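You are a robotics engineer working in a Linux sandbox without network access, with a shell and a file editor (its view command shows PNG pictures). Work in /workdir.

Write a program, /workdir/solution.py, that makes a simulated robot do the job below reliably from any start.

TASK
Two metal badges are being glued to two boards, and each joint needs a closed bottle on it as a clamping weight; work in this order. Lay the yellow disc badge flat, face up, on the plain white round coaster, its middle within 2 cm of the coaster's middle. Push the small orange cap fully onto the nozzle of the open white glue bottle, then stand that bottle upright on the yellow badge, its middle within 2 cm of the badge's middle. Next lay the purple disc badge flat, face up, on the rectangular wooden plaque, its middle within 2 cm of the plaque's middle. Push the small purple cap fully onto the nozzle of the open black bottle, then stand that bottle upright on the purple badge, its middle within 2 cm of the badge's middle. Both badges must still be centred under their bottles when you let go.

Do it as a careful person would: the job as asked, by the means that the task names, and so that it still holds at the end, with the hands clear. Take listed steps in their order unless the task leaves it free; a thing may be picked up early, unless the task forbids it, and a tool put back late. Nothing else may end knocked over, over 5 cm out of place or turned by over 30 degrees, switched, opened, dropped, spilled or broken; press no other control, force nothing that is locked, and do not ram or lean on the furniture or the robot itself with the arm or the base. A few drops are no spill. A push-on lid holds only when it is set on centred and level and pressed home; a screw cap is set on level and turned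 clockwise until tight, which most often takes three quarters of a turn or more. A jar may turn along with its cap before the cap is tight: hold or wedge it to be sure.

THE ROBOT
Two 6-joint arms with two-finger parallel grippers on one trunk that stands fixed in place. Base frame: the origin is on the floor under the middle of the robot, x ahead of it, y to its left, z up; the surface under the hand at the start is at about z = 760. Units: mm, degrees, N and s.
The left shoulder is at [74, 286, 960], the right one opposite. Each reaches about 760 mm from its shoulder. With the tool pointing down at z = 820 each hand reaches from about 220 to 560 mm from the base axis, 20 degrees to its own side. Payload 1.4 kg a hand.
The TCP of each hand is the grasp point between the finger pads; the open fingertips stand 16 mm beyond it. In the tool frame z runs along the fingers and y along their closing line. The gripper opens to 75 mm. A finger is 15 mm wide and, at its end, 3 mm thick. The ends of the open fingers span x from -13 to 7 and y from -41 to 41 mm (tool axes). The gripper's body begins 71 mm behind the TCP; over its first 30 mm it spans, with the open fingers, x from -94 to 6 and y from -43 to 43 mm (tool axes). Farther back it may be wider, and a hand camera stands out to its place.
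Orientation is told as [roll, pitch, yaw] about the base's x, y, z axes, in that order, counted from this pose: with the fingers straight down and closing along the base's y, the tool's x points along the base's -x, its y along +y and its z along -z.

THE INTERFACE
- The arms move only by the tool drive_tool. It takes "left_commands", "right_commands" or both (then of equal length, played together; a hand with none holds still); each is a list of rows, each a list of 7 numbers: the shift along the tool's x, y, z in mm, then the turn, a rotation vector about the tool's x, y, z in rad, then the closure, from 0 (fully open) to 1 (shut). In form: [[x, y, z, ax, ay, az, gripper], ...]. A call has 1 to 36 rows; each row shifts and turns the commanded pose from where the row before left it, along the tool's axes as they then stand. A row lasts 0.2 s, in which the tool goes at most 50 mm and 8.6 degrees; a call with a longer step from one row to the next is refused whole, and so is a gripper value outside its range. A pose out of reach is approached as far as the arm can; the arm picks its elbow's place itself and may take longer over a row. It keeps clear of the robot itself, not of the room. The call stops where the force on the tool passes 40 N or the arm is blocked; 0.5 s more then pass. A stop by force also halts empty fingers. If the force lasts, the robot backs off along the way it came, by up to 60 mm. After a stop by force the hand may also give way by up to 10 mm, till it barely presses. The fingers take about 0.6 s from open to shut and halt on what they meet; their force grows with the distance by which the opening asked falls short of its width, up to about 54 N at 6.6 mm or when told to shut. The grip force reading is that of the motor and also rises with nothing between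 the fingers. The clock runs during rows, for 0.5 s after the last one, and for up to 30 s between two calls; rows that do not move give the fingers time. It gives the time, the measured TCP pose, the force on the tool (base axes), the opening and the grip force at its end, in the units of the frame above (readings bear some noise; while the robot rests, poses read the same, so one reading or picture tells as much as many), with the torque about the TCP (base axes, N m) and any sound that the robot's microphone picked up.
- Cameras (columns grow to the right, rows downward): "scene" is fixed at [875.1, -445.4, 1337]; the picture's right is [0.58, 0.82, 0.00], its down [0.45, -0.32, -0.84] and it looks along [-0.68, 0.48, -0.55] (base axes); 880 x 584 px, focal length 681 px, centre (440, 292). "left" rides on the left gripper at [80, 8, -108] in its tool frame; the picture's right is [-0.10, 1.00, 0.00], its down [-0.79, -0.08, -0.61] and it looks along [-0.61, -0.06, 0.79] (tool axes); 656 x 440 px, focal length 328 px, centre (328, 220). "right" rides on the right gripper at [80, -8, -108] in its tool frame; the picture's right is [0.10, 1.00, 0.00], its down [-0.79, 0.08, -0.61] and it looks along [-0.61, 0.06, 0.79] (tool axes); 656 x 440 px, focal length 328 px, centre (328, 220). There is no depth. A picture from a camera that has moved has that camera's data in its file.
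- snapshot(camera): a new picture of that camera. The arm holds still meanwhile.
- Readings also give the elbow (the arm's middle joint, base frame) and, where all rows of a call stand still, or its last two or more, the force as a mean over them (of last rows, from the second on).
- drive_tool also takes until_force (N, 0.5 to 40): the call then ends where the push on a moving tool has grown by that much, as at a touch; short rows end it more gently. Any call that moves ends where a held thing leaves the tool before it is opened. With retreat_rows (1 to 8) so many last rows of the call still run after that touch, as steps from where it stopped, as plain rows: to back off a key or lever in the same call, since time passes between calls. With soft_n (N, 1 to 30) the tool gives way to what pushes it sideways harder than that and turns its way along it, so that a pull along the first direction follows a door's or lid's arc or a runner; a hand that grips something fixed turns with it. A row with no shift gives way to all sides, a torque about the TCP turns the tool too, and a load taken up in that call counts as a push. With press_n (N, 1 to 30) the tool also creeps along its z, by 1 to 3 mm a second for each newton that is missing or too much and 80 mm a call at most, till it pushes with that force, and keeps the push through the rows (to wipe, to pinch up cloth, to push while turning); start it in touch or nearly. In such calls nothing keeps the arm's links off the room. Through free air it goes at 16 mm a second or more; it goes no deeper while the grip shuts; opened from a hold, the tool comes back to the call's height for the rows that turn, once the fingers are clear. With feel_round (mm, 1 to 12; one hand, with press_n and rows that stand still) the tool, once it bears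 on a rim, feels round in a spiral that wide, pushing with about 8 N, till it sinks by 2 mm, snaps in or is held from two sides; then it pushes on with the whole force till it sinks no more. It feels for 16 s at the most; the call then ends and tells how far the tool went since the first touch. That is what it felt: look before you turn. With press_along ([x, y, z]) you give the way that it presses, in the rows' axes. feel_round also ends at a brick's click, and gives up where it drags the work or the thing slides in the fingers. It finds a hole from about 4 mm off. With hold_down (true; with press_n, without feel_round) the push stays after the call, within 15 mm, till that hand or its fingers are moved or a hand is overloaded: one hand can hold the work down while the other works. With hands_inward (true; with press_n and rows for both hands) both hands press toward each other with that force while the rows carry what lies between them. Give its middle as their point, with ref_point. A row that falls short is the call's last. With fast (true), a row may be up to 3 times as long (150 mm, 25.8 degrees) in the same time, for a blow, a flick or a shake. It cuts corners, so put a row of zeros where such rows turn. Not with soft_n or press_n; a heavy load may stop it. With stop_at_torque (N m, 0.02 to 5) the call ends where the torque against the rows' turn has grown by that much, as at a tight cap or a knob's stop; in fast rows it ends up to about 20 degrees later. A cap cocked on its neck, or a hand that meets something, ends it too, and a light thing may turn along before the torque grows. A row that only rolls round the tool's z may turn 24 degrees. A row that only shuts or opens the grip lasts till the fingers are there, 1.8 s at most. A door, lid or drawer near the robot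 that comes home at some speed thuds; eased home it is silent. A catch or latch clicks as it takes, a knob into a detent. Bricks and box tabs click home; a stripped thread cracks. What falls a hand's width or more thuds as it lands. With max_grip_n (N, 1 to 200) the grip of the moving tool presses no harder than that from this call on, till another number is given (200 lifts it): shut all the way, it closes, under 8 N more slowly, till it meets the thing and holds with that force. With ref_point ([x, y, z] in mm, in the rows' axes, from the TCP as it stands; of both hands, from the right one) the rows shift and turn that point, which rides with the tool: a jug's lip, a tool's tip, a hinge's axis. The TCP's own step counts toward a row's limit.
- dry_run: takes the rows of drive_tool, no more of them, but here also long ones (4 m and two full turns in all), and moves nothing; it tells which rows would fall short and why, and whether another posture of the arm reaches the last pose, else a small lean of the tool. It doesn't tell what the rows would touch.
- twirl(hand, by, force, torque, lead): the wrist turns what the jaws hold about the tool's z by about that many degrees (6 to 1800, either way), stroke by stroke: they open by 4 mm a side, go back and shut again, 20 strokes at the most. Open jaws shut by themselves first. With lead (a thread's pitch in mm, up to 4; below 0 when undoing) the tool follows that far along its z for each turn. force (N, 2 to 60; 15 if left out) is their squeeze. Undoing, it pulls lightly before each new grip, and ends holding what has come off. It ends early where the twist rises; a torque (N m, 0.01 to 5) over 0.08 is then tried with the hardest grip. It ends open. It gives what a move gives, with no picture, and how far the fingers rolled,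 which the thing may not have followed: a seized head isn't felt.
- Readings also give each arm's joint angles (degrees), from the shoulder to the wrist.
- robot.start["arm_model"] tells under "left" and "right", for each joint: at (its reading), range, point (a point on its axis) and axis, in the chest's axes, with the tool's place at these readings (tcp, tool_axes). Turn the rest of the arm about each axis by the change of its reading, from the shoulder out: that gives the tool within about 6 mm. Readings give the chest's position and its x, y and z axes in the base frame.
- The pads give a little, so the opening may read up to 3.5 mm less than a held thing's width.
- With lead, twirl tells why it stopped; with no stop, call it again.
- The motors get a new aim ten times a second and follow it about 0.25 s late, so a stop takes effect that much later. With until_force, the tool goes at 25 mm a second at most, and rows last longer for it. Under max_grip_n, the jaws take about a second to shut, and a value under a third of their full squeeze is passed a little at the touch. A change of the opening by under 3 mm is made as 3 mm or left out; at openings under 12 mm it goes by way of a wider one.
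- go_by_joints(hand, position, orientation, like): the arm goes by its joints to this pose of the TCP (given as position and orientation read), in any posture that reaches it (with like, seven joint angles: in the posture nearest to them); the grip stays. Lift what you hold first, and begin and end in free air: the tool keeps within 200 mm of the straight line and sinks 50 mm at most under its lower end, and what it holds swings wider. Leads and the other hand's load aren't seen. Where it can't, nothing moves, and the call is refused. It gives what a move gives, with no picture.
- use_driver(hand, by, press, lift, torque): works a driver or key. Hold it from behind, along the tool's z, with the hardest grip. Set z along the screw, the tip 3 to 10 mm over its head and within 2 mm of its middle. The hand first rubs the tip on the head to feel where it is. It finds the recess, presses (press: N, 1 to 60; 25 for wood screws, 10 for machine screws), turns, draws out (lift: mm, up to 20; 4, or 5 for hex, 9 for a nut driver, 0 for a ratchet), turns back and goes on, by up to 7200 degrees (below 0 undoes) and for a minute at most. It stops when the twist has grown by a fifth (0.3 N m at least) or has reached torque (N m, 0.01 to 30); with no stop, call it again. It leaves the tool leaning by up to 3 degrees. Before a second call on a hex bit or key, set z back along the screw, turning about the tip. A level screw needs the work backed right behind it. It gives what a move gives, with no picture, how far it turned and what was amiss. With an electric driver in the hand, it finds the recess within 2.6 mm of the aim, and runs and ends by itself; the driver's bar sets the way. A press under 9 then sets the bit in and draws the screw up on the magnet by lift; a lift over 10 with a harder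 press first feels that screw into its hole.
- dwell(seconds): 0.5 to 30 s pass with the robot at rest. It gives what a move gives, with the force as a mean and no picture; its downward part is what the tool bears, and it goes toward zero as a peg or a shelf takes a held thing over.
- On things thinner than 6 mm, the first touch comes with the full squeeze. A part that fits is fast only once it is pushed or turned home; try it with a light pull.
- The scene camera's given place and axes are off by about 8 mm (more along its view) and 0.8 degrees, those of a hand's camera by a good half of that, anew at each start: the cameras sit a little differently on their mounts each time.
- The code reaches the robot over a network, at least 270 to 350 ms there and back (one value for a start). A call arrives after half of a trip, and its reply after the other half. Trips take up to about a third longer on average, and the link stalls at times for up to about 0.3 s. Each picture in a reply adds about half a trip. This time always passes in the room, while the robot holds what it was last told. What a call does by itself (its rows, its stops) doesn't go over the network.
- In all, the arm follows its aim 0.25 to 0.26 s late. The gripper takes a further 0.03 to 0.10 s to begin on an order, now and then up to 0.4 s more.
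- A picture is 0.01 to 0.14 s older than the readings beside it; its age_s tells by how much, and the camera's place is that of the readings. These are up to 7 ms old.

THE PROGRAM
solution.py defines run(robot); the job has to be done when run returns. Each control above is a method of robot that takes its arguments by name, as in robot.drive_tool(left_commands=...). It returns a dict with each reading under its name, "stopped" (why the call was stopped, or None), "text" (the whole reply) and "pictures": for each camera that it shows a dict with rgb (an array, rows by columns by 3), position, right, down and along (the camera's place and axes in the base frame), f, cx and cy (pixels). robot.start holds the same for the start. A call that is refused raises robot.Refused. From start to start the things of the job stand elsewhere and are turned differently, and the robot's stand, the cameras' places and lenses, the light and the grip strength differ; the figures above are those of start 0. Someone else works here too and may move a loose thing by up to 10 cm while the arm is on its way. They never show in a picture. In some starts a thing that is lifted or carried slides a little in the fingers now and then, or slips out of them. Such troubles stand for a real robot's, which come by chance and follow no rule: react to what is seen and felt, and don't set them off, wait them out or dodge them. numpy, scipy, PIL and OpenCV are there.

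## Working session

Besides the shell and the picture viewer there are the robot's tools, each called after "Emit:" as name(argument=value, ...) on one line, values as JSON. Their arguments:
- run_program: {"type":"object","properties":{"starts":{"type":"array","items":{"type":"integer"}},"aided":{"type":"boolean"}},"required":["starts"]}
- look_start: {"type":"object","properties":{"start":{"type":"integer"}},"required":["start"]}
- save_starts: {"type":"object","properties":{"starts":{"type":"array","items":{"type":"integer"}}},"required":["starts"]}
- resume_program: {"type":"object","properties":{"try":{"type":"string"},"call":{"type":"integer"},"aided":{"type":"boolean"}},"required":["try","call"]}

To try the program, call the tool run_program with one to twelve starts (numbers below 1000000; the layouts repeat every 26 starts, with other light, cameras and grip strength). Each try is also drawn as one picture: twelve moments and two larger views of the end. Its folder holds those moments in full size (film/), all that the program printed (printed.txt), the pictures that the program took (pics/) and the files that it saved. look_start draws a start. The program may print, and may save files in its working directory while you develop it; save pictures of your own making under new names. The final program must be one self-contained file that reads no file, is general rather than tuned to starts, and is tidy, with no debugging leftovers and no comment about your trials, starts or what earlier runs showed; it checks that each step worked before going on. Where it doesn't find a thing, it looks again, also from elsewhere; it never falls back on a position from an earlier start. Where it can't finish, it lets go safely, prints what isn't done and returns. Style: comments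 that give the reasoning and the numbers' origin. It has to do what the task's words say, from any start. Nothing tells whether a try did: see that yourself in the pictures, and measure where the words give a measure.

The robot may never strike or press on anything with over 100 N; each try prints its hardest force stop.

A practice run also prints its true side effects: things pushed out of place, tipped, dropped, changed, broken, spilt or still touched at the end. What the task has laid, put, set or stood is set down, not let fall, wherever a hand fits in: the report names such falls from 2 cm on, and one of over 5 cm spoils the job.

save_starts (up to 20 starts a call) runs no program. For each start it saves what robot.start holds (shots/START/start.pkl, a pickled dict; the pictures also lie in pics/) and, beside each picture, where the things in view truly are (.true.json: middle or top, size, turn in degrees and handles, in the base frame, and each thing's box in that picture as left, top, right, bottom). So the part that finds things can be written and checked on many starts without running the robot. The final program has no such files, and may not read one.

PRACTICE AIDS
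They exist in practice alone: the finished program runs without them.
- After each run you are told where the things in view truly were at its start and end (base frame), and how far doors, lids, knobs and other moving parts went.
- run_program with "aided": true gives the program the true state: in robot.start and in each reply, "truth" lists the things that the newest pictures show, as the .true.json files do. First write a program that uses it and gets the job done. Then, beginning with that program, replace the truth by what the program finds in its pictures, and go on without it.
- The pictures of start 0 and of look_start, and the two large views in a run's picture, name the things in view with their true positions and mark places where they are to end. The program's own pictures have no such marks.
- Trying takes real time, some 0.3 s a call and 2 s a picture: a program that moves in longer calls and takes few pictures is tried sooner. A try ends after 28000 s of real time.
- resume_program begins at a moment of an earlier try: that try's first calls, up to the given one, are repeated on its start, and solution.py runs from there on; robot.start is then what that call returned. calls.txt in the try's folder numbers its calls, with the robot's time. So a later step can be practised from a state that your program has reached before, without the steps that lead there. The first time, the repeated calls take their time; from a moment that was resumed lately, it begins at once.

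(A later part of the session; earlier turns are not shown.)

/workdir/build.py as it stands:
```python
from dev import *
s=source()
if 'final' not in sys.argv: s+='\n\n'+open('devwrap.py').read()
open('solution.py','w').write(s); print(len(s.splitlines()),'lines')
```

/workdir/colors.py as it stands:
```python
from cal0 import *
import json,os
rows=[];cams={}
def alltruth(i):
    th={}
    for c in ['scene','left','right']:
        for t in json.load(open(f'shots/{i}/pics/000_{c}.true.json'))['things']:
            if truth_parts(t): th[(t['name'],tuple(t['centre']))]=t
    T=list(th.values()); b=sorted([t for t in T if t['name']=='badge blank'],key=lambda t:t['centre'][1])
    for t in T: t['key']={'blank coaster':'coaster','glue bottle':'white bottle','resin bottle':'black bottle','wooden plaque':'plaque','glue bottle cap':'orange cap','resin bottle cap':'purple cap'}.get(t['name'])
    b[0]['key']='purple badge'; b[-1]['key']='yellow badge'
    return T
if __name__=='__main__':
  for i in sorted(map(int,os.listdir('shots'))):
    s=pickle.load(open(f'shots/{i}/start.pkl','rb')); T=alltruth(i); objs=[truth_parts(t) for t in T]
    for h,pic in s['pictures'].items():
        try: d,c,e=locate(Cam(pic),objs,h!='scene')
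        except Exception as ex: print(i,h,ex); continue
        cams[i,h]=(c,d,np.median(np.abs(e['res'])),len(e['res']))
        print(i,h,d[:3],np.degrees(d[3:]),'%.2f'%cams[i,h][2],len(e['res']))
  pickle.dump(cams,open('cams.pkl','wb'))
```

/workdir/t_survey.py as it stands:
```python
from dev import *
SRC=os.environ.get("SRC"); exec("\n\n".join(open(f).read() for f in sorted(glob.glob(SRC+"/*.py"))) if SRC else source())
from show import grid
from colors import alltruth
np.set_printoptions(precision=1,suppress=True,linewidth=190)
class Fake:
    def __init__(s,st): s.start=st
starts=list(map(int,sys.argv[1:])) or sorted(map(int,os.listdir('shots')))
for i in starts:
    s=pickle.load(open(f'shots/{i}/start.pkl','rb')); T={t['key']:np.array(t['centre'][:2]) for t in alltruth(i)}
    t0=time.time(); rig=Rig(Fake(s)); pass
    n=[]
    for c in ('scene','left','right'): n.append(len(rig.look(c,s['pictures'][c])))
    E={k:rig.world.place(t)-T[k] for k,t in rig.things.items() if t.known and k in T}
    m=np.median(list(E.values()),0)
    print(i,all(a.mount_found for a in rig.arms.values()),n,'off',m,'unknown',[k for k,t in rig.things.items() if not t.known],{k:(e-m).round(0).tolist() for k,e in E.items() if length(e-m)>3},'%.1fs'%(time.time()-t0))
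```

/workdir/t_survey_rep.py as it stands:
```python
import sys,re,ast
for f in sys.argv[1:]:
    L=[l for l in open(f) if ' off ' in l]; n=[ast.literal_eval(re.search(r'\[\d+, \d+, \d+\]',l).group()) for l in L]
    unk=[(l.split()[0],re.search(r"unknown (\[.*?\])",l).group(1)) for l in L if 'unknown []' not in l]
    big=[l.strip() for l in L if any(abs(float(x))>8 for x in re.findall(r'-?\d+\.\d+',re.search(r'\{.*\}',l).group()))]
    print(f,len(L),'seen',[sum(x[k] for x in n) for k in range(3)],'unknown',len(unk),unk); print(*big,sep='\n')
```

Emit:
run_program(starts=[16,18,17,14,0,1,2,6,7,13,19,22], aided=true)

```text
start 16: the program ran to its end; ended at 262 s after 166 calls; force stops 0; side effects: none; picture: runs/039_start16/film.png
truly, at the start (base frame, mm): badge blank middle [410.0, 220.0, 763.0], turned -90.0 degrees; blank coaster middle [500.0, 180.0, 762.0], turned -90.0 degrees; glue bottle middle [500.0, 300.0, 832.0], turned -90.0 degrees; badge blank middle [400.0, -70.0, 763.0], turned -90.0 degrees; wooden plaque middle [500.0, -20.0, 767.0], turned -90.0 degrees; resin bottle middle [500.0, -160.0, 832.0], turned -90.0 degrees; resin bottle cap middle [400.0, 120.0, 773.0], turned -90.0 degrees; glue bottle cap middle [400.0, 40.0, 773.0], turned -90.0 degrees
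truly, at the end (base frame, mm): badge blank middle [501.0, 180.0, 767.0], turned -81.0 degrees; blank coaster middle [500.0, 180.0, 762.0], turned -90.0 degrees; glue bottle middle [501.0, 179.0, 842.0], turned -106.0 degrees; wooden plaque middle [500.0, -20.0, 767.0], turned -90.0 degrees; resin bottle middle [502.0, -18.0, 852.0], turned -75.0 degrees; glue bottle cap middle [501.0, 179.0, 905.0], turned -40.0 degrees; order card middle [620.0, 410.0, 760.0], turned -86.0 degrees
truly, parts that move: flamingo pencil pouch zip slider slides from 0 (shut) to 209 (open) mm: 0 at the start, 0 to 0 on the way, 0 at the end; flamingo pencil pouch flap turns from 0 (shut) to 40 (open) degrees: -0 at the start, -0 to -0 on the way, -0 at the end; mailer lid turns from 0 (shut) to 115 (open) degrees: 105 at the start, 105 to 105 on the way, 105 at the end
Bringing the yellow badge to the coaster.
Bringing the orange cap to the white bottle.
INJECTED drop of orange cap row 0 of 9
Setback: the orange cap has slipped out of the fingers.
Bringing the orange cap to the white bottle.
Bringing the white bottle to the yellow badge.
Bringing the purple badge to the plaque.
Bringing the purple cap to the black bottle.
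Bringing the black bottle to the purple badge.
Done: both badges are centred on their boards, each under its closed bottle.

start 18: the program ran to its end; ended at 224 s after 144 calls; force stops 0; side effects: none; picture: runs/039_start18/film.png
truly, at the start (base frame, mm): badge blank middle [360.0, 170.0, 763.0], turned -90.0 degrees; blank coaster middle [450.0, 130.0, 762.0], turned -90.0 degrees; glue bottle middle [450.0, 250.0, 832.0], turned -90.0 degrees; badge blank middle [350.0, -120.0, 763.0], turned -90.0 degrees; wooden plaque middle [450.0, -70.0, 767.0], turned -90.0 degrees; resin bottle middle [450.0, -210.0, 832.0], turned -90.0 degrees; resin bottle cap middle [350.0, 70.0, 773.0], turned -90.0 degrees; glue bottle cap middle [350.0, -10.0, 773.0], turned -90.0 degrees; order card middle [570.0, 360.0, 760.0], turned -86.0 degrees
truly, at the end (base frame, mm): badge blank middle [451.0, 132.0, 767.0], turned -90.0 degrees; blank coaster middle [451.0, 132.0, 762.0], turned -91.0 degrees; glue bottle middle [453.0, 132.0, 842.0], turned -106.0 degrees; badge blank middle [451.0, -71.0, 777.0], turned -91.0 degrees; wooden plaque middle [450.0, -70.0, 767.0], turned -90.0 degrees; resin bottle middle [451.0, -71.0, 852.0], turned -72.0 degrees; glue bottle cap middle [453.0, 133.0, 905.0], turned -67.0 degrees; mailer lid middle [558.0, 630.0, 913.0], turned to 105.0 degrees (shut 0.0, open 115.0); mailer box middle [450.0, 630.0, 790.0], turned -90.0 degrees; resin bottle cap middle [451.0, -71.0, 916.0], turned -99.0 degrees; order card middle [570.0, 360.0, 760.0], turned -86.0 degrees
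truly, parts that move: flamingo pencil pouch zip slider slides from 0 (shut) to 209 (open) mm: 0 at the start, 0 to 0 on the way, 0 at the end; flamingo pencil pouch flap turns from 0 (shut) to 40 (open) degrees: -0 at the start, -0 to -0 on the way, -0 at the end; mailer lid turns from 0 (shut) to 115 (open) degrees: 105 at the start, 105 to 105 on the way, 105 at the end
Bringing the yellow badge to the coaster.
Bringing the orange cap to the white bottle.
Bringing the white bottle to the yellow badge.
Bringing the purple badge to the plaque.
Bringing the purple cap to the black bottle.
INJECTED drop of purple cap row 0 of 9
Bringing the black bottle to the purple badge.
Done: both badges are centred on their boards, each under its closed bottle.

start 17: the program ran to its end; ended at 390 s after 219 calls; force stops 0; side effects: none; picture: runs/039_start17/film.png
truly, at the start (base frame, mm): badge blank middle [410.0, 120.0, 763.0], turned -90.0 degrees; blank coaster middle [500.0, 80.0, 762.0], turned -90.0 degrees; glue bottle middle [500.0, 200.0, 832.0], turned -90.0 degrees; badge blank middle [400.0, -170.0, 763.0], turned -90.0 degrees; wooden plaque middle [500.0, -120.0, 767.0], turned -90.0 degrees; resin bottle middle [500.0, -260.0, 832.0], turned -90.0 degrees; glue bottle cap middle [400.0, -60.0, 773.0], turned -90.0 degrees; resin bottle cap middle [400.0, 20.0, 773.0], turned -90.0 degrees; mailer box middle [500.0, 580.0, 790.0], turned -90.0 degrees; mailer lid middle [608.0, 580.0, 913.0], turned to 105.0 degrees (shut 0.0, open 115.0)
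truly, at the end (base frame, mm): badge blank middle [502.0, 81.0, 767.0], turned -89.0 degrees; blank coaster middle [500.0, 80.0, 762.0], turned -90.0 degrees; glue bottle middle [503.0, 80.0, 842.0], turned -104.0 degrees; badge blank middle [499.0, -119.0, 777.0], turned -88.0 degrees; wooden plaque middle [500.0, -120.0, 767.0], turned -90.0 degrees; resin bottle middle [498.0, -119.0, 852.0], turned -73.0 degrees; resin bottle cap middle [498.0, -119.0, 916.0], turned -67.0 degrees; glue bottle cap middle [503.0, 80.0, 905.0], turned -73.0 degrees
truly, parts that move: mailer lid turns from 0 (shut) to 115 (open) degrees: 105 at the start, 105 to 105 on the way, 105 at the end; flamingo pencil pouch zip slider slides from 0 (shut) to 209 (open) mm: 0 at the start, 0 to 0 on the way, 0 at the end; flamingo pencil pouch flap turns from 0 (shut) to 40 (open) degrees: -0 at the start, -0 to -0 on the way, -0 at the end; mesh zip pouch flap turns from 0 (shut) to 40 (open) degrees: -0 at the start, -0 to -0 on the way, -0 at the end; mesh zip pouch zip slider slides from 0 (shut) to 181 (open) mm: 0 at the start, 0 to 0 on the way, 0 at the end
Bringing the yellow badge to the coaster.
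Bringing the orange cap to the white bottle.
Bringing the white bottle to the yellow badge.
Bringing the purple badge to the plaque.
Bringing the purple cap to the black bottle.
INJECTED drop of purple cap row 2 of 11
Setback: the purple cap has slipped out of the fingers.
Setting the purple cap right.
Setting the purple cap right.
Bringing the purple cap to the black bottle.
Bringing the black bottle to the purple badge.
Done: both badges are centred on their boards, each under its closed bottle.

start 14: the program ran to its end; ended at 233 s after 146 calls; force stops 0; side effects: glue/cap tipped; glue/cap on the floor; picture: runs/039_start14/film.png
truly, at the start (base frame, mm): badge blank middle [410.0, 220.0, 763.0], turned -90.0 degrees; blank coaster middle [500.0, 180.0, 762.0], turned -90.0 degrees; glue bottle middle [500.0, 300.0, 832.0], turned -90.0 degrees; badge blank middle [400.0, -70.0, 763.0], turned -90.0 degrees; wooden plaque middle [500.0, -20.0, 767.0], turned -90.0 degrees; resin bottle middle [500.0, -160.0, 832.0], turned -90.0 degrees; resin bottle cap middle [400.0, 120.0, 773.0], turned -90.0 degrees; glue bottle cap middle [400.0, 40.0, 773.0], turned -90.0 degrees
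truly, at the end (base frame, mm): badge blank middle [501.0, 180.0, 767.0], turned -80.0 degrees; blank coaster middle [501.0, 182.0, 762.0], turned -90.0 degrees; glue bottle middle [500.0, 300.0, 832.0], turned -90.0 degrees; badge blank middle [400.0, -70.0, 763.0], turned -90.0 degrees; wooden plaque middle [500.0, -20.0, 767.0], turned -90.0 degrees; resin bottle middle [500.0, -160.0, 832.0], turned -90.0 degrees; resin bottle cap middle [400.0, 120.0, 773.0], turned -90.0 degrees; mailer box middle [500.0, 680.0, 790.0], turned -90.0 degrees; order card middle [620.0, 410.0, 760.0], turned -86.0 degrees
truly, parts that move: flamingo pencil pouch zip slider slides from 0 (shut) to 209 (open) mm: 0 at the start, 0 to 0 on the way, 0 at the end; flamingo pencil pouch flap turns from 0 (shut) to 40 (open) degrees: -0 at the start, -0 to -0 on the way, -0 at the end; mailer lid turns from 0 (shut) to 115 (open) degrees: 105 at the start, 105 to 105 on the way, 105 at the end; postal scale tare button slides from 0 (shut) to 2 (open) mm: -0 at the start, -0 to -0 on the way, -0 at the end
Bringing the yellow badge to the coaster.
Bringing the orange cap to the white bottle.
Setback: the orange cap has slipped out of the fingers.
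Giving up: the orange cap is nowhere to be seen.
Not done: the orange cap is not on the white bottle.
Not done: the white bottle is not on the yellow badge.
Not done: the purple badge is not on the plaque.
Not done: the purple cap is not on the black bottle.
Not done: the black bottle is not on the purple badge.

start 0: the program ran to its end; ended at 285 s after 173 calls; force stops 0; side effects: none; picture: runs/039_start0/film.png
truly, at the start (base frame, mm): badge blank middle [360.0, 70.0, 763.0], turned -90.0 degrees; blank coaster middle [450.0, 30.0, 762.0], turned -90.0 degrees; glue bottle middle [450.0, 150.0, 832.0], turned -90.0 degrees; badge blank middle [350.0, -220.0, 763.0], turned -90.0 degrees; wooden plaque middle [450.0, -170.0, 767.0], turned -90.0 degrees; resin bottle middle [450.0, -310.0, 832.0], turned -90.0 degrees; resin bottle cap middle [350.0, -30.0, 773.0], turned -90.0 degrees; glue bottle cap middle [350.0, -110.0, 773.0], turned -90.0 degrees; flamingo pencil pouch flap middle [640.0, -278.0, 773.0], turned to -0.0 degrees (shut 0.0, open 40.0); toy brick box middle [659.0, -102.0, 775.0], turned -170.0 degrees; square highlighter middle [681.0, -150.0, 767.0], turned 87.0 degrees; flamingo pencil pouch zip slider middle [696.0, -181.0, 785.0], slid to 0.0 (shut 0.0, open 209.0); square highlighter middle [690.0, -162.0, 767.0], turned 88.0 degrees; order card middle [570.0, 260.0, 760.0], turned -86.0 degrees
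truly, at the end (base frame, mm): blank coaster middle [450.0, 30.0, 762.0], turned -90.0 degrees; glue bottle middle [450.0, 30.0, 842.0], turned -104.0 degrees; badge blank middle [450.0, -170.0, 777.0], turned -87.0 degrees; wooden plaque middle [450.0, -170.0, 767.0], turned -90.0 degrees; resin bottle middle [451.0, -169.0, 852.0], turned -70.0 degrees; resin bottle cap middle [451.0, -169.0, 916.0], turned -66.0 degrees; mailer lid middle [558.0, 530.0, 913.0], turned to 105.0 degrees (shut 0.0, open 115.0); mailer box middle [450.0, 530.0, 790.0], turned -90.0 degrees; order card middle [570.0, 260.0, 760.0], turned -86.0 degrees; eraser middle [620.0, 400.0, 766.0], turned -70.0 degrees; glue bottle cap middle [450.0, 30.0, 905.0], turned -69.0 degrees; flamingo pencil pouch flap middle [640.0, -278.0, 773.0], turned to -0.0 degrees (shut 0.0, open 40.0); flamingo pencil pouch middle [635.0, -281.0, 770.0], turned -90.0 degrees
truly, parts that move: flamingo pencil pouch flap turns from 0 (shut) to 40 (open) degrees: -0 at the start, -0 to -0 on the way, -0 at the end; flamingo pencil pouch zip slider slides from 0 (shut) to 209 (open) mm: 0 at the start, 0 to 0 on the way, 0 at the end; mailer lid turns from 0 (shut) to 115 (open) degrees: 105 at the start, 105 to 105 on the way, 105 at the end
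Bringing the yellow badge to the coaster.
Bringing the orange cap to the white bottle.
Bringing the white bottle to the yellow badge.
Bringing the purple badge to the plaque.
Bringing the purple cap to the black bottle.
INJECTED drop of purple cap row 13 of 23
Setback: the purple cap has slipped out of the fingers.
Setting the purple cap right.
Setback: the purple cap has not fallen after all.
Bringing the purple cap to the black bottle.
Bringing the black bottle to the purple badge.
Done: both badges are centred on their boards, each under its closed bottle.

start 1: the program ran to its end; ended at 349 s after 217 calls; force stops 0; side effects: resin/cap tipped; resin/cap on the floor; picture: runs/039_start1/film.png
truly, at the start (base frame, mm): badge blank middle [460.0, 170.0, 763.0], turned -90.0 degrees; blank coaster middle [550.0, 130.0, 762.0], turned -90.0 degrees; glue bottle middle [550.0, 250.0, 832.0], turned -90.0 degrees; badge blank middle [450.0, -120.0, 763.0], turned -90.0 degrees; wooden plaque middle [550.0, -70.0, 767.0], turned -90.0 degrees; resin bottle middle [550.0, -210.0, 832.0], turned -90.0 degrees; glue bottle cap middle [450.0, -10.0, 773.0], turned -90.0 degrees; resin bottle cap middle [450.0, 70.0, 773.0], turned -90.0 degrees; mailer box middle [550.0, 630.0, 790.0], turned -90.0 degrees; mailer lid middle [658.0, 630.0, 913.0], turned to 105.0 degrees (shut 0.0, open 115.0)
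truly, at the end (base frame, mm): badge blank middle [551.0, 131.0, 767.0], turned -79.0 degrees; blank coaster middle [551.0, 131.0, 762.0], turned -90.0 degrees; glue bottle middle [553.0, 130.0, 842.0], turned -103.0 degrees; badge blank middle [549.0, -71.0, 777.0], turned -90.0 degrees; wooden plaque middle [550.0, -70.0, 767.0], turned -90.0 degrees; resin bottle middle [550.0, -210.0, 832.0], turned -90.0 degrees; glue bottle cap middle [553.0, 130.0, 905.0], turned -71.0 degrees; mailer box middle [550.0, 630.0, 790.0], turned -90.0 degrees; mailer lid middle [658.0, 630.0, 913.0], turned to 105.0 degrees (shut 0.0, open 115.0)
truly, parts that move: mailer lid turns from 0 (shut) to 115 (open) degrees: 105 at the start, 105 to 105 on the way, 105 at the end; flamingo pencil pouch zip slider slides from 0 (shut) to 209 (open) mm: 0 at the start, 0 to 0 on the way, 0 at the end; flamingo pencil pouch flap turns from 0 (shut) to 40 (open) degrees: -0 at the start, -0 to -0 on the way, -0 at the end
Bringing the yellow badge to the coaster.
Bringing the orange cap to the white bottle.
Bringing the white bottle to the yellow badge.
Bringing the purple badge to the plaque.
Bringing the purple cap to the black bottle.
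INJECTED drop of purple cap row 9 of 23
Setback: the purple cap has slipped out of the fingers.
Giving up: the purple cap is nowhere to be seen.
Not done: the purple cap is not on the black bottle.
Not done: the black bottle is not on the purple badge.

start 2: the program ran to its end; ended at 307 s after 190 calls; force stops 0; side effects: none; picture: runs/039_start2/film.png
truly, at the start (base frame, mm): badge blank middle [410.0, 170.0, 763.0], turned -90.0 degrees; blank coaster middle [500.0, 130.0, 762.0], turned -90.0 degrees; glue bottle middle [500.0, 250.0, 832.0], turned -90.0 degrees; badge blank middle [400.0, -120.0, 763.0], turned -90.0 degrees; wooden plaque middle [500.0, -70.0, 767.0], turned -90.0 degrees; resin bottle middle [500.0, -210.0, 832.0], turned -90.0 degrees; resin bottle cap middle [400.0, 70.0, 773.0], turned -90.0 degrees; glue bottle cap middle [400.0, -10.0, 773.0], turned -90.0 degrees
truly, at the end (base frame, mm): badge blank middle [500.0, 130.0, 767.0], turned -90.0 degrees; blank coaster middle [500.0, 129.0, 762.0], turned -90.0 degrees; glue bottle middle [501.0, 129.0, 842.0], turned -105.0 degrees; badge blank middle [500.0, -70.0, 777.0], turned -90.0 degrees; wooden plaque middle [500.0, -70.0, 767.0], turned -90.0 degrees; resin bottle middle [499.0, -69.0, 852.0], turned -74.0 degrees; glue bottle cap middle [501.0, 129.0, 905.0], turned 124.0 degrees; resin bottle cap middle [499.0, -69.0, 916.0], turned -99.0 degrees; order card middle [620.0, 360.0, 760.0], turned -86.0 degrees
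truly, parts that move: flamingo pencil pouch zip slider slides from 0 (shut) to 209 (open) mm: 0 at the start, 0 to 0 on the way, 0 at the end; flamingo pencil pouch flap turns from 0 (shut) to 40 (open) degrees: -0 at the start, -0 to -0 on the way, -0 at the end; mailer lid turns from 0 (shut) to 115 (open) degrees: 105 at the start, 105 to 105 on the way, 105 at the end; stapler arm turns from 0 (shut) to 9 (open) degrees: -0 at the start, -0 to -0 on the way, -0 at the end
Bringing the yellow badge to the coaster.
Bringing the orange cap to the white bottle.
INJECTED drop of orange cap row 16 of 25
Setback: the orange cap has slipped out of the fingers.
Setting the orange cap right.
Setback: the orange cap is the other way round.
Setting the orange cap right.
Bringing the orange cap to the white bottle.
Bringing the white bottle to the yellow badge.
Bringing the purple badge to the plaque.
Bringing the purple cap to the black bottle.
Bringing the black bottle to the purple badge.
Done: both badges are centred on their boards, each under its closed bottle.

start 6: the program ran to its end; ended at 288 s after 179 calls; force stops 0; side effects: none; picture: runs/039_start6/film.png
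truly, at the start (base frame, mm): badge blank middle [410.0, 220.0, 763.0], turned -90.0 degrees; blank coaster middle [500.0, 180.0, 762.0], turned -90.0 degrees; glue bottle middle [500.0, 300.0, 832.0], turned -90.0 degrees; badge blank middle [400.0, -70.0, 763.0], turned -90.0 degrees; wooden plaque middle [500.0, -20.0, 767.0], turned -90.0 degrees; resin bottle middle [500.0, -160.0, 832.0], turned -90.0 degrees; resin bottle cap middle [400.0, 120.0, 773.0], turned -90.0 degrees; glue bottle cap middle [400.0, 40.0, 773.0], turned -90.0 degrees
truly, at the end (base frame, mm): badge blank middle [505.0, 178.0, 767.0], turned -130.0 degrees; blank coaster middle [500.0, 180.0, 762.0], turned -90.0 degrees; glue bottle middle [508.0, 177.0, 842.0], turned -106.0 degrees; wooden plaque middle [500.0, -20.0, 767.0], turned -90.0 degrees; resin bottle middle [503.0, -18.0, 852.0], turned -75.0 degrees; glue bottle cap middle [508.0, 177.0, 905.0], turned -68.0 degrees; order card middle [620.0, 410.0, 760.0], turned -86.0 degrees
truly, parts that move: flamingo pencil pouch zip slider slides from 0 (shut) to 209 (open) mm: 0 at the start, 0 to 0 on the way, 0 at the end; flamingo pencil pouch flap turns from 0 (shut) to 40 (open) degrees: -0 at the start, -0 to -0 on the way, -0 at the end; mailer lid turns from 0 (shut) to 115 (open) degrees: 105 at the start, 105 to 105 on the way, 105 at the end
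Bringing the yellow badge to the coaster.
Setback: the yellow badge has been moved.
Bringing the yellow badge to the coaster.
Bringing the orange cap to the white bottle.
Bringing the white bottle to the yellow badge.
Bringing the purple badge to the plaque.
Bringing the purple cap to the black bottle.
INJECTED drop of purple cap row 6 of 23
Setback: the purple cap has slipped out of the fingers.
Bringing the purple cap to the black bottle.
Bringing the black bottle to the purple badge.
Done: both badges are centred on their boards, each under its closed bottle.

start 7: the program ran to its end; ended at 296 s after 183 calls; force stops 0; side effects: none; picture: runs/039_start7/film.png
truly, at the start (base frame, mm): badge blank middle [360.0, 120.0, 763.0], turned -90.0 degrees; blank coaster middle [450.0, 80.0, 762.0], turned -90.0 degrees; glue bottle middle [450.0, 200.0, 832.0], turned -90.0 degrees; badge blank middle [350.0, -170.0, 763.0], turned -90.0 degrees; wooden plaque middle [450.0, -120.0, 767.0], turned -90.0 degrees; resin bottle middle [450.0, -260.0, 832.0], turned -90.0 degrees; glue bottle cap middle [350.0, -60.0, 773.0], turned -90.0 degrees; resin bottle cap middle [350.0, 20.0, 773.0], turned -90.0 degrees
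truly, at the end (base frame, mm): blank coaster middle [450.0, 80.0, 762.0], turned -90.0 degrees; glue bottle middle [455.0, 79.0, 842.0], turned -105.0 degrees; badge blank middle [449.0, -120.0, 777.0], turned -90.0 degrees; wooden plaque middle [450.0, -120.0, 767.0], turned -90.0 degrees; resin bottle middle [447.0, -120.0, 852.0], turned -51.0 degrees; mailer lid middle [558.0, 580.0, 913.0], turned to 105.0 degrees (shut 0.0, open 115.0); mailer box middle [450.0, 580.0, 790.0], turned -90.0 degrees; resin bottle cap middle [446.0, -119.0, 916.0], turned -163.0 degrees; glue bottle cap middle [455.0, 79.0, 905.0], turned -67.0 degrees; order card middle [570.0, 310.0, 760.0], turned -86.0 degrees; eraser middle [620.0, 450.0, 766.0], turned -70.0 degrees
truly, parts that move: flamingo pencil pouch zip slider slides from 0 (shut) to 209 (open) mm: 0 at the start, 0 to 0 on the way, 0 at the end; flamingo pencil pouch flap turns from 0 (shut) to 40 (open) degrees: -0 at the start, -0 to -0 on the way, -0 at the end; mailer lid turns from 0 (shut) to 115 (open) degrees: 105 at the start, 105 to 105 on the way, 105 at the end
Bringing the yellow badge to the coaster.
Bringing the orange cap to the white bottle.
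Bringing the white bottle to the yellow badge.
Bringing the purple badge to the plaque.
Bringing the purple cap to the black bottle.
INJECTED drop of purple cap row 18 of 27
Setback: the purple cap has slipped out of the fingers.
Bringing the purple cap to the black bottle.
Moving the black bottle aside.
Bringing the purple cap to the black bottle.
Bringing the black bottle to the purple badge.
Done: both badges are centred on their boards, each under its closed bottle.

start 13: the program ran to its end; ended at 418 s after 234 calls; force stops 0; side effects: none; picture: runs/039_start13/film.png
truly, at the start (base frame, mm): badge blank middle [410.0, 170.0, 763.0], turned -90.0 degrees; blank coaster middle [500.0, 130.0, 762.0], turned -90.0 degrees; glue bottle middle [500.0, 250.0, 832.0], turned -90.0 degrees; badge blank middle [400.0, -120.0, 763.0], turned -90.0 degrees; wooden plaque middle [500.0, -70.0, 767.0], turned -90.0 degrees; resin bottle middle [500.0, -210.0, 832.0], turned -90.0 degrees; glue bottle cap middle [400.0, -10.0, 773.0], turned -90.0 degrees; resin bottle cap middle [400.0, 70.0, 773.0], turned -90.0 degrees; mailer box middle [500.0, 630.0, 790.0], turned -90.0 degrees; mailer lid middle [608.0, 630.0, 913.0], turned to 105.0 degrees (shut 0.0, open 115.0)
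truly, at the end (base frame, mm): badge blank middle [500.0, 130.0, 767.0], turned -90.0 degrees; blank coaster middle [500.0, 130.0, 762.0], turned -90.0 degrees; glue bottle middle [503.0, 129.0, 842.0], turned -104.0 degrees; badge blank middle [502.0, -70.0, 777.0], turned -90.0 degrees; wooden plaque middle [500.0, -70.0, 767.0], turned -90.0 degrees; resin bottle middle [502.0, -70.0, 852.0], turned -73.0 degrees; glue bottle cap middle [503.0, 129.0, 905.0], turned -69.0 degrees; mailer box middle [500.0, 630.0, 790.0], turned -90.0 degrees; resin bottle cap middle [502.0, -70.0, 916.0], turned 55.0 degrees; mailer lid middle [608.0, 630.0, 913.0], turned to 105.0 degrees (shut 0.0, open 115.0); order card middle [620.0, 360.0, 760.0], turned -86.0 degrees
truly, parts that move: mailer lid turns from 0 (shut) to 115 (open) degrees: 105 at the start, 105 to 105 on the way, 105 at the end; flamingo pencil pouch zip slider slides from 0 (shut) to 209 (open) mm: 0 at the start, 0 to 0 on the way, 0 at the end; flamingo pencil pouch flap turns from 0 (shut) to 40 (open) degrees: -0 at the start, -0 to -0 on the way, -0 at the end
Bringing the yellow badge to the coaster.
Bringing the orange cap to the white bottle.
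Bringing the white bottle to the yellow badge.
Bringing the purple badge to the plaque.
Bringing the purple cap to the black bottle.
INJECTED drop of purple cap row 1 of 10
Setback: the purple cap has slipped out of the fingers.
Setting the purple cap right.
Moving the black bottle aside.
Setting the purple cap right.
Setting the purple cap right.
Bringing the purple cap to the black bottle.
Bringing the black bottle to the purple badge.
Done: both badges are centred on their boards, each under its closed bottle.

start 19: the program ran to its end; ended at 256 s after 158 calls; force stops 0; side effects: none; picture: runs/039_start19/film.png
truly, at the start (base frame, mm): badge blank middle [410.0, 170.0, 763.0], turned -90.0 degrees; blank coaster middle [500.0, 130.0, 762.0], turned -90.0 degrees; glue bottle middle [500.0, 250.0, 832.0], turned -90.0 degrees; badge blank middle [400.0, -120.0, 763.0], turned -90.0 degrees; wooden plaque middle [500.0, -70.0, 767.0], turned -90.0 degrees; resin bottle middle [500.0, -210.0, 832.0], turned -90.0 degrees; glue bottle cap middle [400.0, -10.0, 773.0], turned -90.0 degrees; resin bottle cap middle [400.0, 70.0, 773.0], turned -90.0 degrees; mailer box middle [500.0, 630.0, 790.0], turned -90.0 degrees; mailer lid middle [608.0, 630.0, 913.0], turned to 105.0 degrees (shut 0.0, open 115.0)
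truly, at the end (base frame, mm): badge blank middle [501.0, 129.0, 767.0], turned -91.0 degrees; blank coaster middle [500.0, 130.0, 762.0], turned -90.0 degrees; glue bottle middle [502.0, 128.0, 842.0], turned -105.0 degrees; badge blank middle [499.0, -71.0, 777.0], turned -91.0 degrees; wooden plaque middle [500.0, -70.0, 767.0], turned -90.0 degrees; resin bottle middle [499.0, -70.0, 852.0], turned -74.0 degrees; glue bottle cap middle [502.0, 128.0, 905.0], turned -81.0 degrees; resin bottle cap middle [499.0, -70.0, 916.0], turned -97.0 degrees; order card middle [620.0, 360.0, 760.0], turned -86.0 degrees
truly, parts that move: mailer lid turns from 0 (shut) to 115 (open) degrees: 105 at the start, 105 to 105 on the way, 105 at the end; flamingo pencil pouch zip slider slides from 0 (shut) to 209 (open) mm: 0 at the start, 0 to 0 on the way, 0 at the end; flamingo pencil pouch flap turns from 0 (shut) to 40 (open) degrees: -0 at the start, -0 to -0 on the way, -0 at the end
Bringing the yellow badge to the coaster.
Bringing the orange cap to the white bottle.
INJECTED drop of orange cap row 11 of 23
Setback: the orange cap has slipped out of the fingers.
Bringing the orange cap to the white bottle.
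Bringing the white bottle to the yellow badge.
Bringing the purple badge to the plaque.
Bringing the purple cap to the black bottle.
Bringing the black bottle to the purple badge.
Done: both badges are centred on their boards, each under its closed bottle.

start 22: the program ran to its end; ended at 277 s after 171 calls; force stops 0; side effects: none; picture: runs/039_start22/film.png
truly, at the start (base frame, mm): badge blank middle [360.0, 270.0, 763.0], turned -90.0 degrees; blank coaster middle [450.0, 230.0, 762.0], turned -90.0 degrees; glue bottle middle [450.0, 350.0, 832.0], turned -90.0 degrees; badge blank middle [350.0, -20.0, 763.0], turned -90.0 degrees; wooden plaque middle [450.0, 30.0, 767.0], turned -90.0 degrees; resin bottle middle [450.0, -110.0, 832.0], turned -90.0 degrees; resin bottle cap middle [350.0, 170.0, 773.0], turned -90.0 degrees; glue bottle cap middle [350.0, 90.0, 773.0], turned -90.0 degrees; flamingo pencil pouch flap middle [640.0, -78.0, 773.0], turned to -0.0 degrees (shut 0.0, open 40.0); gem painting kit middle [717.0, -139.0, 770.0], turned -90.0 degrees; mesh zip pouch flap middle [783.0, -278.0, 765.0], turned to -0.0 degrees (shut 0.0, open 40.0); mesh zip pouch middle [784.0, -276.0, 763.0], turned -90.0 degrees; order card middle [570.0, 460.0, 760.0], turned -86.0 degrees; satin pouch middle [761.0, -120.0, 762.0], turned -90.0 degrees; mesh zip pouch zip slider middle [803.0, -375.0, 768.0], slid to 0.0 (shut 0.0, open 181.0); postal scale middle [610.0, -660.0, 769.0], turned -90.0 degrees
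truly, at the end (base frame, mm): badge blank middle [452.0, 229.0, 767.0], turned -71.0 degrees; blank coaster middle [450.0, 230.0, 762.0], turned -90.0 degrees; glue bottle middle [452.0, 229.0, 842.0], turned -108.0 degrees; badge blank middle [452.0, 28.0, 777.0], turned -89.0 degrees; wooden plaque middle [450.0, 30.0, 767.0], turned -90.0 degrees; resin bottle middle [452.0, 28.0, 852.0], turned -78.0 degrees; glue bottle cap middle [452.0, 229.0, 905.0], turned -64.0 degrees; order card middle [570.0, 460.0, 760.0], turned -86.0 degrees; resin bottle cap middle [453.0, 28.0, 916.0], turned -114.0 degrees; mailer lid middle [558.0, 730.0, 913.0], turned to 105.0 degrees (shut 0.0, open 115.0); mailer box middle [450.0, 730.0, 790.0], turned -90.0 degrees
truly, parts that move: flamingo pencil pouch flap turns from 0 (shut) to 40 (open) degrees: -0 at the start, -0 to -0 on the way, -0 at the end; mesh zip pouch flap turns from 0 (shut) to 40 (open) degrees: -0 at the start, -0 to -0 on the way, -0 at the end; mesh zip pouch zip slider slides from 0 (shut) to 181 (open) mm: 0 at the start, 0 to 0 on the way, 0 at the end; flamingo pencil pouch zip slider slides from 0 (shut) to 209 (open) mm: 0 at the start, 0 to 0 on the way, 0 at the end; mailer lid turns from 0 (shut) to 115 (open) degrees: 105 at the start, 105 to 105 on the way, 105 at the end
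Bringing the yellow badge to the coaster.
Bringing the orange cap to the white bottle.
Bringing the white bottle to the yellow badge.
Bringing the purple badge to the plaque.
Bringing the purple cap to the black bottle.
INJECTED drop of purple cap row 10 of 21
Setback: the purple cap has slipped out of the fingers.
Bringing the purple cap to the black bottle.
Bringing the black bottle to the purple badge.
Done: both badges are centred on their boards, each under its closed bottle.
```

```bash
cd /workdir; ls runs/039_start14 | head; sed -n 25,62p runs/039_start14/calls.txt | cut -c1-200; cat devwrap.py
```

```text
calls.txt
film
film.png
log.pkl
pics
printed.txt
solution.py
25 41.9 s drive_tool
26 42.2 s snapshot
27 44.7 s drive_tool
28 47.0 s drive_tool
29 48.3 s drive_tool
30 51.4 s drive_tool
31 53.3 s drive_tool
32 53.6 s snapshot
33 54.5 s snapshot
34 59.6 s drive_tool
35 61.1 s drive_tool
36 62.7 s drive_tool
37 64.2 s drive_tool
38 64.5 s snapshot
39 65.5 s snapshot
40 68.5 s drive_tool
41 68.9 s snapshot
42 69.8 s snapshot
43 70.6 s snapshot
44 73.3 s drive_tool
45 73.6 s snapshot
46 74.5 s snapshot
47 78.1 s drive_tool
48 78.5 s snapshot
49 79.5 s snapshot
50 82.4 s drive_tool
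51 82.8 s snapshot
52 83.9 s snapshot
53 86.9 s drive_tool
54 87.2 s snapshot
55 88.1 s snapshot
56 91.2 s drive_tool
57 91.6 s snapshot
58 92.5 s snapshot
59 95.8 s drive_tool
60 96.3 s snapshot
61 97.3 s snapshot
62 100.7 s drive_tool
# ---- development wrapper
import pickle as _pk, traceback as _tb, time as _tm
_plain_run=run
_NAMES={'blank coaster':'coaster','glue bottle':'white bottle','resin bottle':'black bottle','wooden plaque':'plaque','glue bottle cap':'orange cap','resin bottle cap':'purple cap'}
class _Log:
    def __init__(s,robot): s.r=robot; s.start=robot.start; s.Refused=robot.Refused; s.log=[]; s.add('start',{},robot.start)
    def add(s,name,kw,out):
        o=dict(out); o['pictures']={c:{k:v for k,v in p.items() if k!='rgb'} for c,p in out.get('pictures',{}).items()}
        s.log.append((name,kw,o))
    def __getattr__(s,name):
        def f(**kw):
            try: out=getattr(s.r,name)(**kw)
            except s.r.Refused as e: s.log.append((name,kw,{'refused':str(e),'text':''})); raise
            s.add(name,kw,out); return out
        return f
def run(robot):
    L=_Log(robot)
    try: _plain_run(L)
    except BaseException: _tb.print_exc(file=__import__('sys').stdout); raise
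    finally: _pk.dump(L.log,open('log.pkl','wb'))
```

View /workdir/runs/039_start14/film.png

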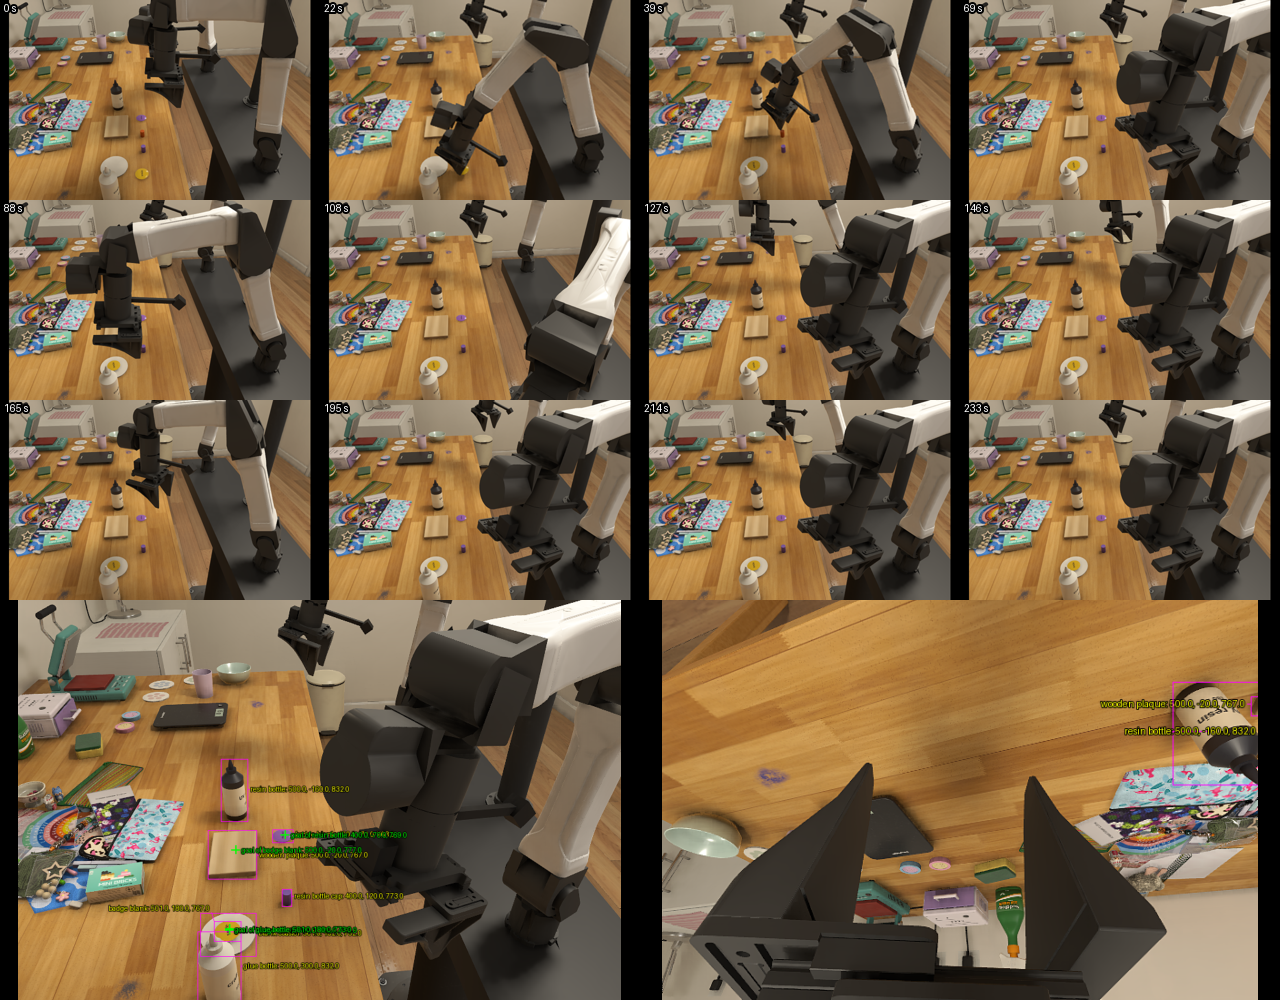

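```bash
cd /workdir; python3 t_survey.py > /tmp/sv.txt 2>&1; python3 t_survey_rep.py /tmp/sv.txt | cut -c1-200 | tail -20; python3 build.py final; python3 lint.py; awk 'length>120' solution.py; cp -r src src_v7
```

```text
/tmp/sv.txt 207 seen [1613, 1312, 1373] unknown 8 [('12', "['white bottle']"), ('38', "['white bottle']"), ('2019', "['black bottle']"), ('2076', "['white bottle']"), ('2091', "['white bottle']"), ('2

1854 lines
unused def run
attrs never read set()
```

```bash
cd /workdir; cat src/a_geometry.py
```

```text
"""Glue two badges to two boards and weigh each down with a closed bottle.

The arm readings are off by millimetres and degrees, far more than a 16 mm cap
on a nozzle allows.  So every picture is matched against the outlines of the
things of the job, and one filter keeps the places of these things together
with the present error of each arm.  All moves are planned in that corrected
frame.  Units are mm, N and radians, except where a name says degrees.
"""
from collections import namedtuple
from functools import partial
from itertools import islice, product
from types import SimpleNamespace

import cv2
import numpy as np
from scipy.spatial.transform import Rotation

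HANDS = ("left", "right")
UP = np.array([0.0, 0.0, 1.0])
TABLE_Z = 760.0          # given; the filter takes up what it is off by
FULL_OPENING = 75.0      # given
WORK_AREA = (170.0, 720.0, -560.0, 600.0)      # what either hand can get at: x from, x to, y from, y to
LYING, UPSIDE_DOWN = np.pi / 2, np.pi      # how far a thing that has fallen is tipped


# ------------------------------------------------------------------ geometry

def turn(vector):
    """The rotation matrix of a rotation vector."""
    angle = np.linalg.norm(vector)
    if angle < 1e-12:
        return np.eye(3)
    x, y, z = np.asarray(vector) / angle
    k = np.array([[0, -z, y], [z, 0, -x], [-y, x, 0]])
    return np.eye(3) + np.sin(angle) * k + (1 - np.cos(angle)) * k @ k


def turn_of(matrix):
    return Rotation.from_matrix(matrix).as_rotvec()


def nearest_rotation(columns):
    return Rotation.from_matrix(np.array(columns, float).T).as_matrix()


def length(vector):
    return float(np.linalg.norm(vector))


def ramp(value, zero, one):
    return np.clip((value - zero) / (one - zero), 0, 1)


class Pose:
    """A place and its axes; `a * b` is b, given in a, as seen from outside."""

    def __init__(self, p=(0, 0, 0), axes=np.eye(3)):
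        self.p, self.axes = np.array(p, float), np.array(axes, float)

    def __mul__(self, other):
        return Pose(self.p + self.axes @ other.p, self.axes @ other.axes)

    def inverse(self):
        return Pose(-self.axes.T @ self.p, self.axes.T)

    def carry(self, points):
        return np.asarray(points) @ self.axes.T + self.p

    def moved(self, shift, spin=(0, 0, 0)):
        """Shifted, and turned about its own origin, along the outer axes."""
        return Pose(self.p + shift, turn(spin) @ self.axes)

    def towards(self, other, part):
        return self.moved(part * (other.p - self.p), part * turn_of(other.axes @ self.axes.T))


FINGERS_DOWN = np.diag([-1.0, 1.0, -1.0])     # the tool's axes at roll = pitch = yaw = 0


def level(heading):
    return np.array([np.cos(heading), np.sin(heading), 0.0])


def tool_axes(heading, lean):
    """Fingers closing level, leaning forward by `lean` along `heading`."""
    return turn(heading * UP) @ turn([0, -lean, 0]) @ FINGERS_DOWN


def lathe(*rings):
    """The corners of a convex body of revolution, from its (radius, height) rings."""
    angle = np.linspace(0, 2 * np.pi, 48, endpoint=False)
    return np.vstack([np.c_[r * np.cos(angle), r * np.sin(angle), np.full(48, z)] for r, z in rings])


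def block(xs, ys, zs):
    return np.array([[x, y, z] for x in xs for y in ys for z in zs], float)


def surface_points(parts):
    """Points spread over convex parts: along the lines between any two of their corners."""
    steps = np.linspace(0, 1, 5)[:, None, None]
    points = []
    for part in parts:
        part = part[::4] if len(part) > 40 else part
        first, second = np.triu_indices(len(part), 1)
        points.append((part[first] * (1 - steps) + part[second] * steps).reshape(-1, 3))
    return 2 * np.unique(np.round(np.vstack(points) / 2), axis=0)


# ------------------------------------------------- the things and the gripper

# Shapes as convex parts, measured from pictures, standing on z = 0.  Of the flat
# things only the top face has a clear edge; a badge's overhangs its 38 mm body.
# A bottle is a body with a shoulder, a collar and a tapering nozzle.
COLLAR_Z, NOZZLE_Z = 122.0, 144.0
CAP = lathe((7.7, 0.3), (7.7, 27))
BOTTLE = [lathe((24.1, 0), (24.1, 99.5), (10.9, 114.3)), lathe((10.9, 114.3), (10.9, COLLAR_Z))]
NOZZLE = lathe((5.5, COLLAR_Z), (5.5, 129.5), (1.9, NOZZLE_Z))
SHAPES = {
    "badge": [lathe((21.5, 4.2), (8, 5.8))],
    "coaster": [lathe((45.2, 4))],
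    "plaque": [block((-64.4, 64.4), (-44.6, 44.6), (12.7,))],
    "cap": [CAP],
    "bottle": BOTTLE + [NOZZLE],
}
# (radius, height) of the rims that show as edges inside the outline, from close by
RIMS = {"badge": (), "cap": ((7.7, 0.3), (7.7, 27)), "bottle": ((24.1, 100), (10.9, 114.5), (10.9, COLLAR_Z))}
# (radius, height) of the body that can be gripped or bumped into
SIZES = {"badge": (19.0, 6.0), "coaster": (45.0, 4.0), "plaque": (79.0, 14.0),
         "cap": (8.0, 27.0), "bottle": (24.0, 149.0)}
# name: kind, colour class
THINGS = {
    "white bottle": ("bottle", "milky"), "black bottle": ("bottle", "dark"),
    "orange cap": ("cap", "orange"), "purple cap": ("cap", "purple"),
    "yellow badge": ("badge", "yellow"), "purple badge": ("badge", "purple"),
    "coaster": ("coaster", "white"), "plaque": ("plaque", "beige"),
}

# A finger's outline as its camera sees it: (x, distance outward from the pad,
# z) in tool axes, down the outer edge to the tip and back up the far edge.
FINGER_OUTLINE = np.array([
    [6.5, 19.7, -41], [6.5, 13.0, -25], [6.5, 7.0, -10.5], [6.5, 4.9, 3], [6.5, 2.7, 15],
    [6.5, 0, 15], [-4.5, 0, 15], [-11.9, 0, 7], [-18.5, 0, -1], [-32.8, 0, -23]])
FINGERTIP = np.array([6.5, 0, 15.5])     # the corner that is lowest when the tool leans forward


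def gripper_parts(opening):
    """The gripper as convex parts in tool axes: two per finger, their slide, then its body."""
    tip = block((-5, 7), (0, 3), (16,))
    knee = block((-26, 7), (0, 7), (-10,))
    root = block((-60, 7), (0, 27), (-57, -71))
    parts = [(np.vstack(part) + [0, opening / 2, 0]) * [1, side, 1]
             for side in (-1, 1) for part in ((tip, knee), (knee, root))]
    return parts + [block((-60, 7), (-62, 62), (-71, -63)), block((-94, 7), (-62, 62), (-101, -71))]


# What follows behind the gripper, with some room to spare: the camera on its stalk and the wrist.
CAMERA_AND_WRIST = [block((62, 104), (-28, 28), (-132, -88)), block((0, 70), (-15, 15), (-140, -105)),
                    block((-88, 0), (-45, 45), (-285, -101))]


class Thing:
    def __init__(self, name, slot):
        self.name, self.slot = name, slot       # slot: where the filter keeps x, y and heading
        self.kind, self.colour = THINGS[name]
        self.radius, self.height = SIZES[self.kind]
        self.known = False                      # has a place in the filter
        self.last_seen = self.stray = None      # when it is lost: round where to search, and how far
        self.taken_from = None                  # where a hand has last taken it
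        self.ruled_out = []                     # places where a close look did not find it
        self.touched = False                    # a hand has been at it, so it may have fallen over
        self.tip = 0.0                          # or LYING, or UPSIDE_DOWN
        self.floor = TABLE_Z                    # the height of what it rests on
        self.holder = None                      # the arm that holds it
        self.gripped = self.in_hand = None      # then: its pose in tool axes, after the last slide and as last seen
        self.slide = 0.0                        # and how far it has slid in this grip
        self.cap = None                         # of a bottle: the cap that is on it
        self.bottle = None                      # of a cap: the bottle it is on

    def parts(self):
        return BOTTLE + [CAP + COLLAR_Z * UP] if self.cap else SHAPES[self.kind]

    def outline(self, view, pose):
        points, normals = view.outline([pose.carry(part) for part in self.parts()])
        # A bottle's foot is left out: the label's edge just above it is easily taken for it.
        keep = pose.inverse().carry(points)[:, 2] > (12 if self.kind == "bottle" else -1)
        return points[keep], normals[keep]

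    def close_outline(self, view, pose):
        """The outline together with the near side of each rim."""
        lines = [self.outline(view, pose)]
        for radius, height in RIMS[self.kind]:
            points, normals = view.outline([pose.carry(lathe((radius, height)))])
            outward, sight = points - pose.carry(height * UP), view.pose.p - points
            near = (outward * sight).sum(1) > 0.1 * radius * np.linalg.norm(sight, axis=1)
            lines.append((points[near], normals[near]))
        return tuple(np.vstack(arrays) for arrays in zip(*lines))

    def loose(self):
        return self.holder is None and self.bottle is None

    def top(self):
        return self.floor + (2 * self.radius if self.tip == LYING else self.height)

    def seat(self):
        """The height at which another thing rests on it; on a bottle, that is a cap."""
        return self.floor + COLLAR_Z if self.kind == "bottle" and not self.tip else self.top()

    def resting(self, x, y, heading, tip, floor):
        """Its pose on a floor with its middle over (x, y) and its top tipped towards the heading."""
        axes = turn(heading * UP) @ turn([0, tip, 0])
        rise = self.radius * abs(np.sin(tip)) + self.height / 2 * abs(np.cos(tip))
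        return Pose([x, y, floor + rise] - axes[:, 2] * self.height / 2, axes)

    def middle(self, pose):
        return pose.carry(UP * self.height / 2)

    def in_work_area(self, places):
        """Whether it would lie mostly inside; at the near end, the floor shows beyond the table's edge."""
        return ((places - self.radius / 2 > WORK_AREA[::2]) & (places + self.radius / 2 < WORK_AREA[1::2])).all(-1)


# ---------------------------------------------------------------- kinematics

class Linkage:
    """One arm's six moving joints, from the model that the robot hands over."""

    def __init__(self, start, hand):
        model = start["arm_model"][hand]
        self.used = [i for i, (low, high) in enumerate(model["range"]) if high > low]
        chest = Pose(start["chest position"], nearest_rotation(start["chest axes"]))
        self.rest = np.radians(model["at"])[self.used]
        self.limits = np.radians(model["range"])[self.used]
        self.points = chest.carry(model["point"])[self.used]
        self.axes = np.array(model["axis"])[self.used] @ chest.axes.T
        self.tool = chest * Pose(model["tcp"], nearest_rotation(model["tool_axes"]))

    def forward(self, angles):
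        """The tool's pose, and each joint's point and axis."""
        frame, points, axes = Pose(), [], []
        for point, axis, change in zip(self.points, self.axes, angles - self.rest):
            points.append(frame.carry(point))
            axes.append(frame.axes @ axis)
            spin = turn(axis * change)
            frame = frame * Pose(point - spin @ point, spin)
        return frame * self.tool, np.array(points), np.array(axes)

    def slope(self, angles):
        """How the TCP shifts and turns per radian of each joint."""
        tool, points, axes = self.forward(angles)
        return np.vstack([np.cross(axes, tool.p - points).T, axes.T])

    def solve(self, goal, angles=None):
        """Joint angles for a tool pose (damped least squares), or None."""
        angles = self.rest if angles is None else angles
        lever = 200.0      # weighs a radian like the shift it makes over the hand's length
        for _ in range(30):
            tool, points, axes = self.forward(angles)
            miss = np.r_[goal.p - tool.p, lever * turn_of(goal.axes @ tool.axes.T)]
            if length(miss) < 0.05:
                return angles
            slope = np.vstack([np.cross(axes, tool.p - points).T, lever * axes.T])
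            step = np.linalg.solve(slope.T @ slope + min(100, 10 * length(miss)) * np.eye(6), slope.T @ miss)
            angles = np.clip(angles + step * min(1, 0.35 / np.abs(step).max()), *self.limits.T)
        return None

    def slack(self, angles):
        """How far the tightest joint is from its limit; the elbow's limit is the stretched arm."""
        return float(np.minimum(angles - self.limits[:, 0], self.limits[:, 1] - angles).min())

    def heading_to(self, point):
        return float(np.arctan2(*(point - self.points[0])[1::-1]))


class Setback(Exception):
    """A step did not work; the job is taken up again from what the cameras then show."""
```

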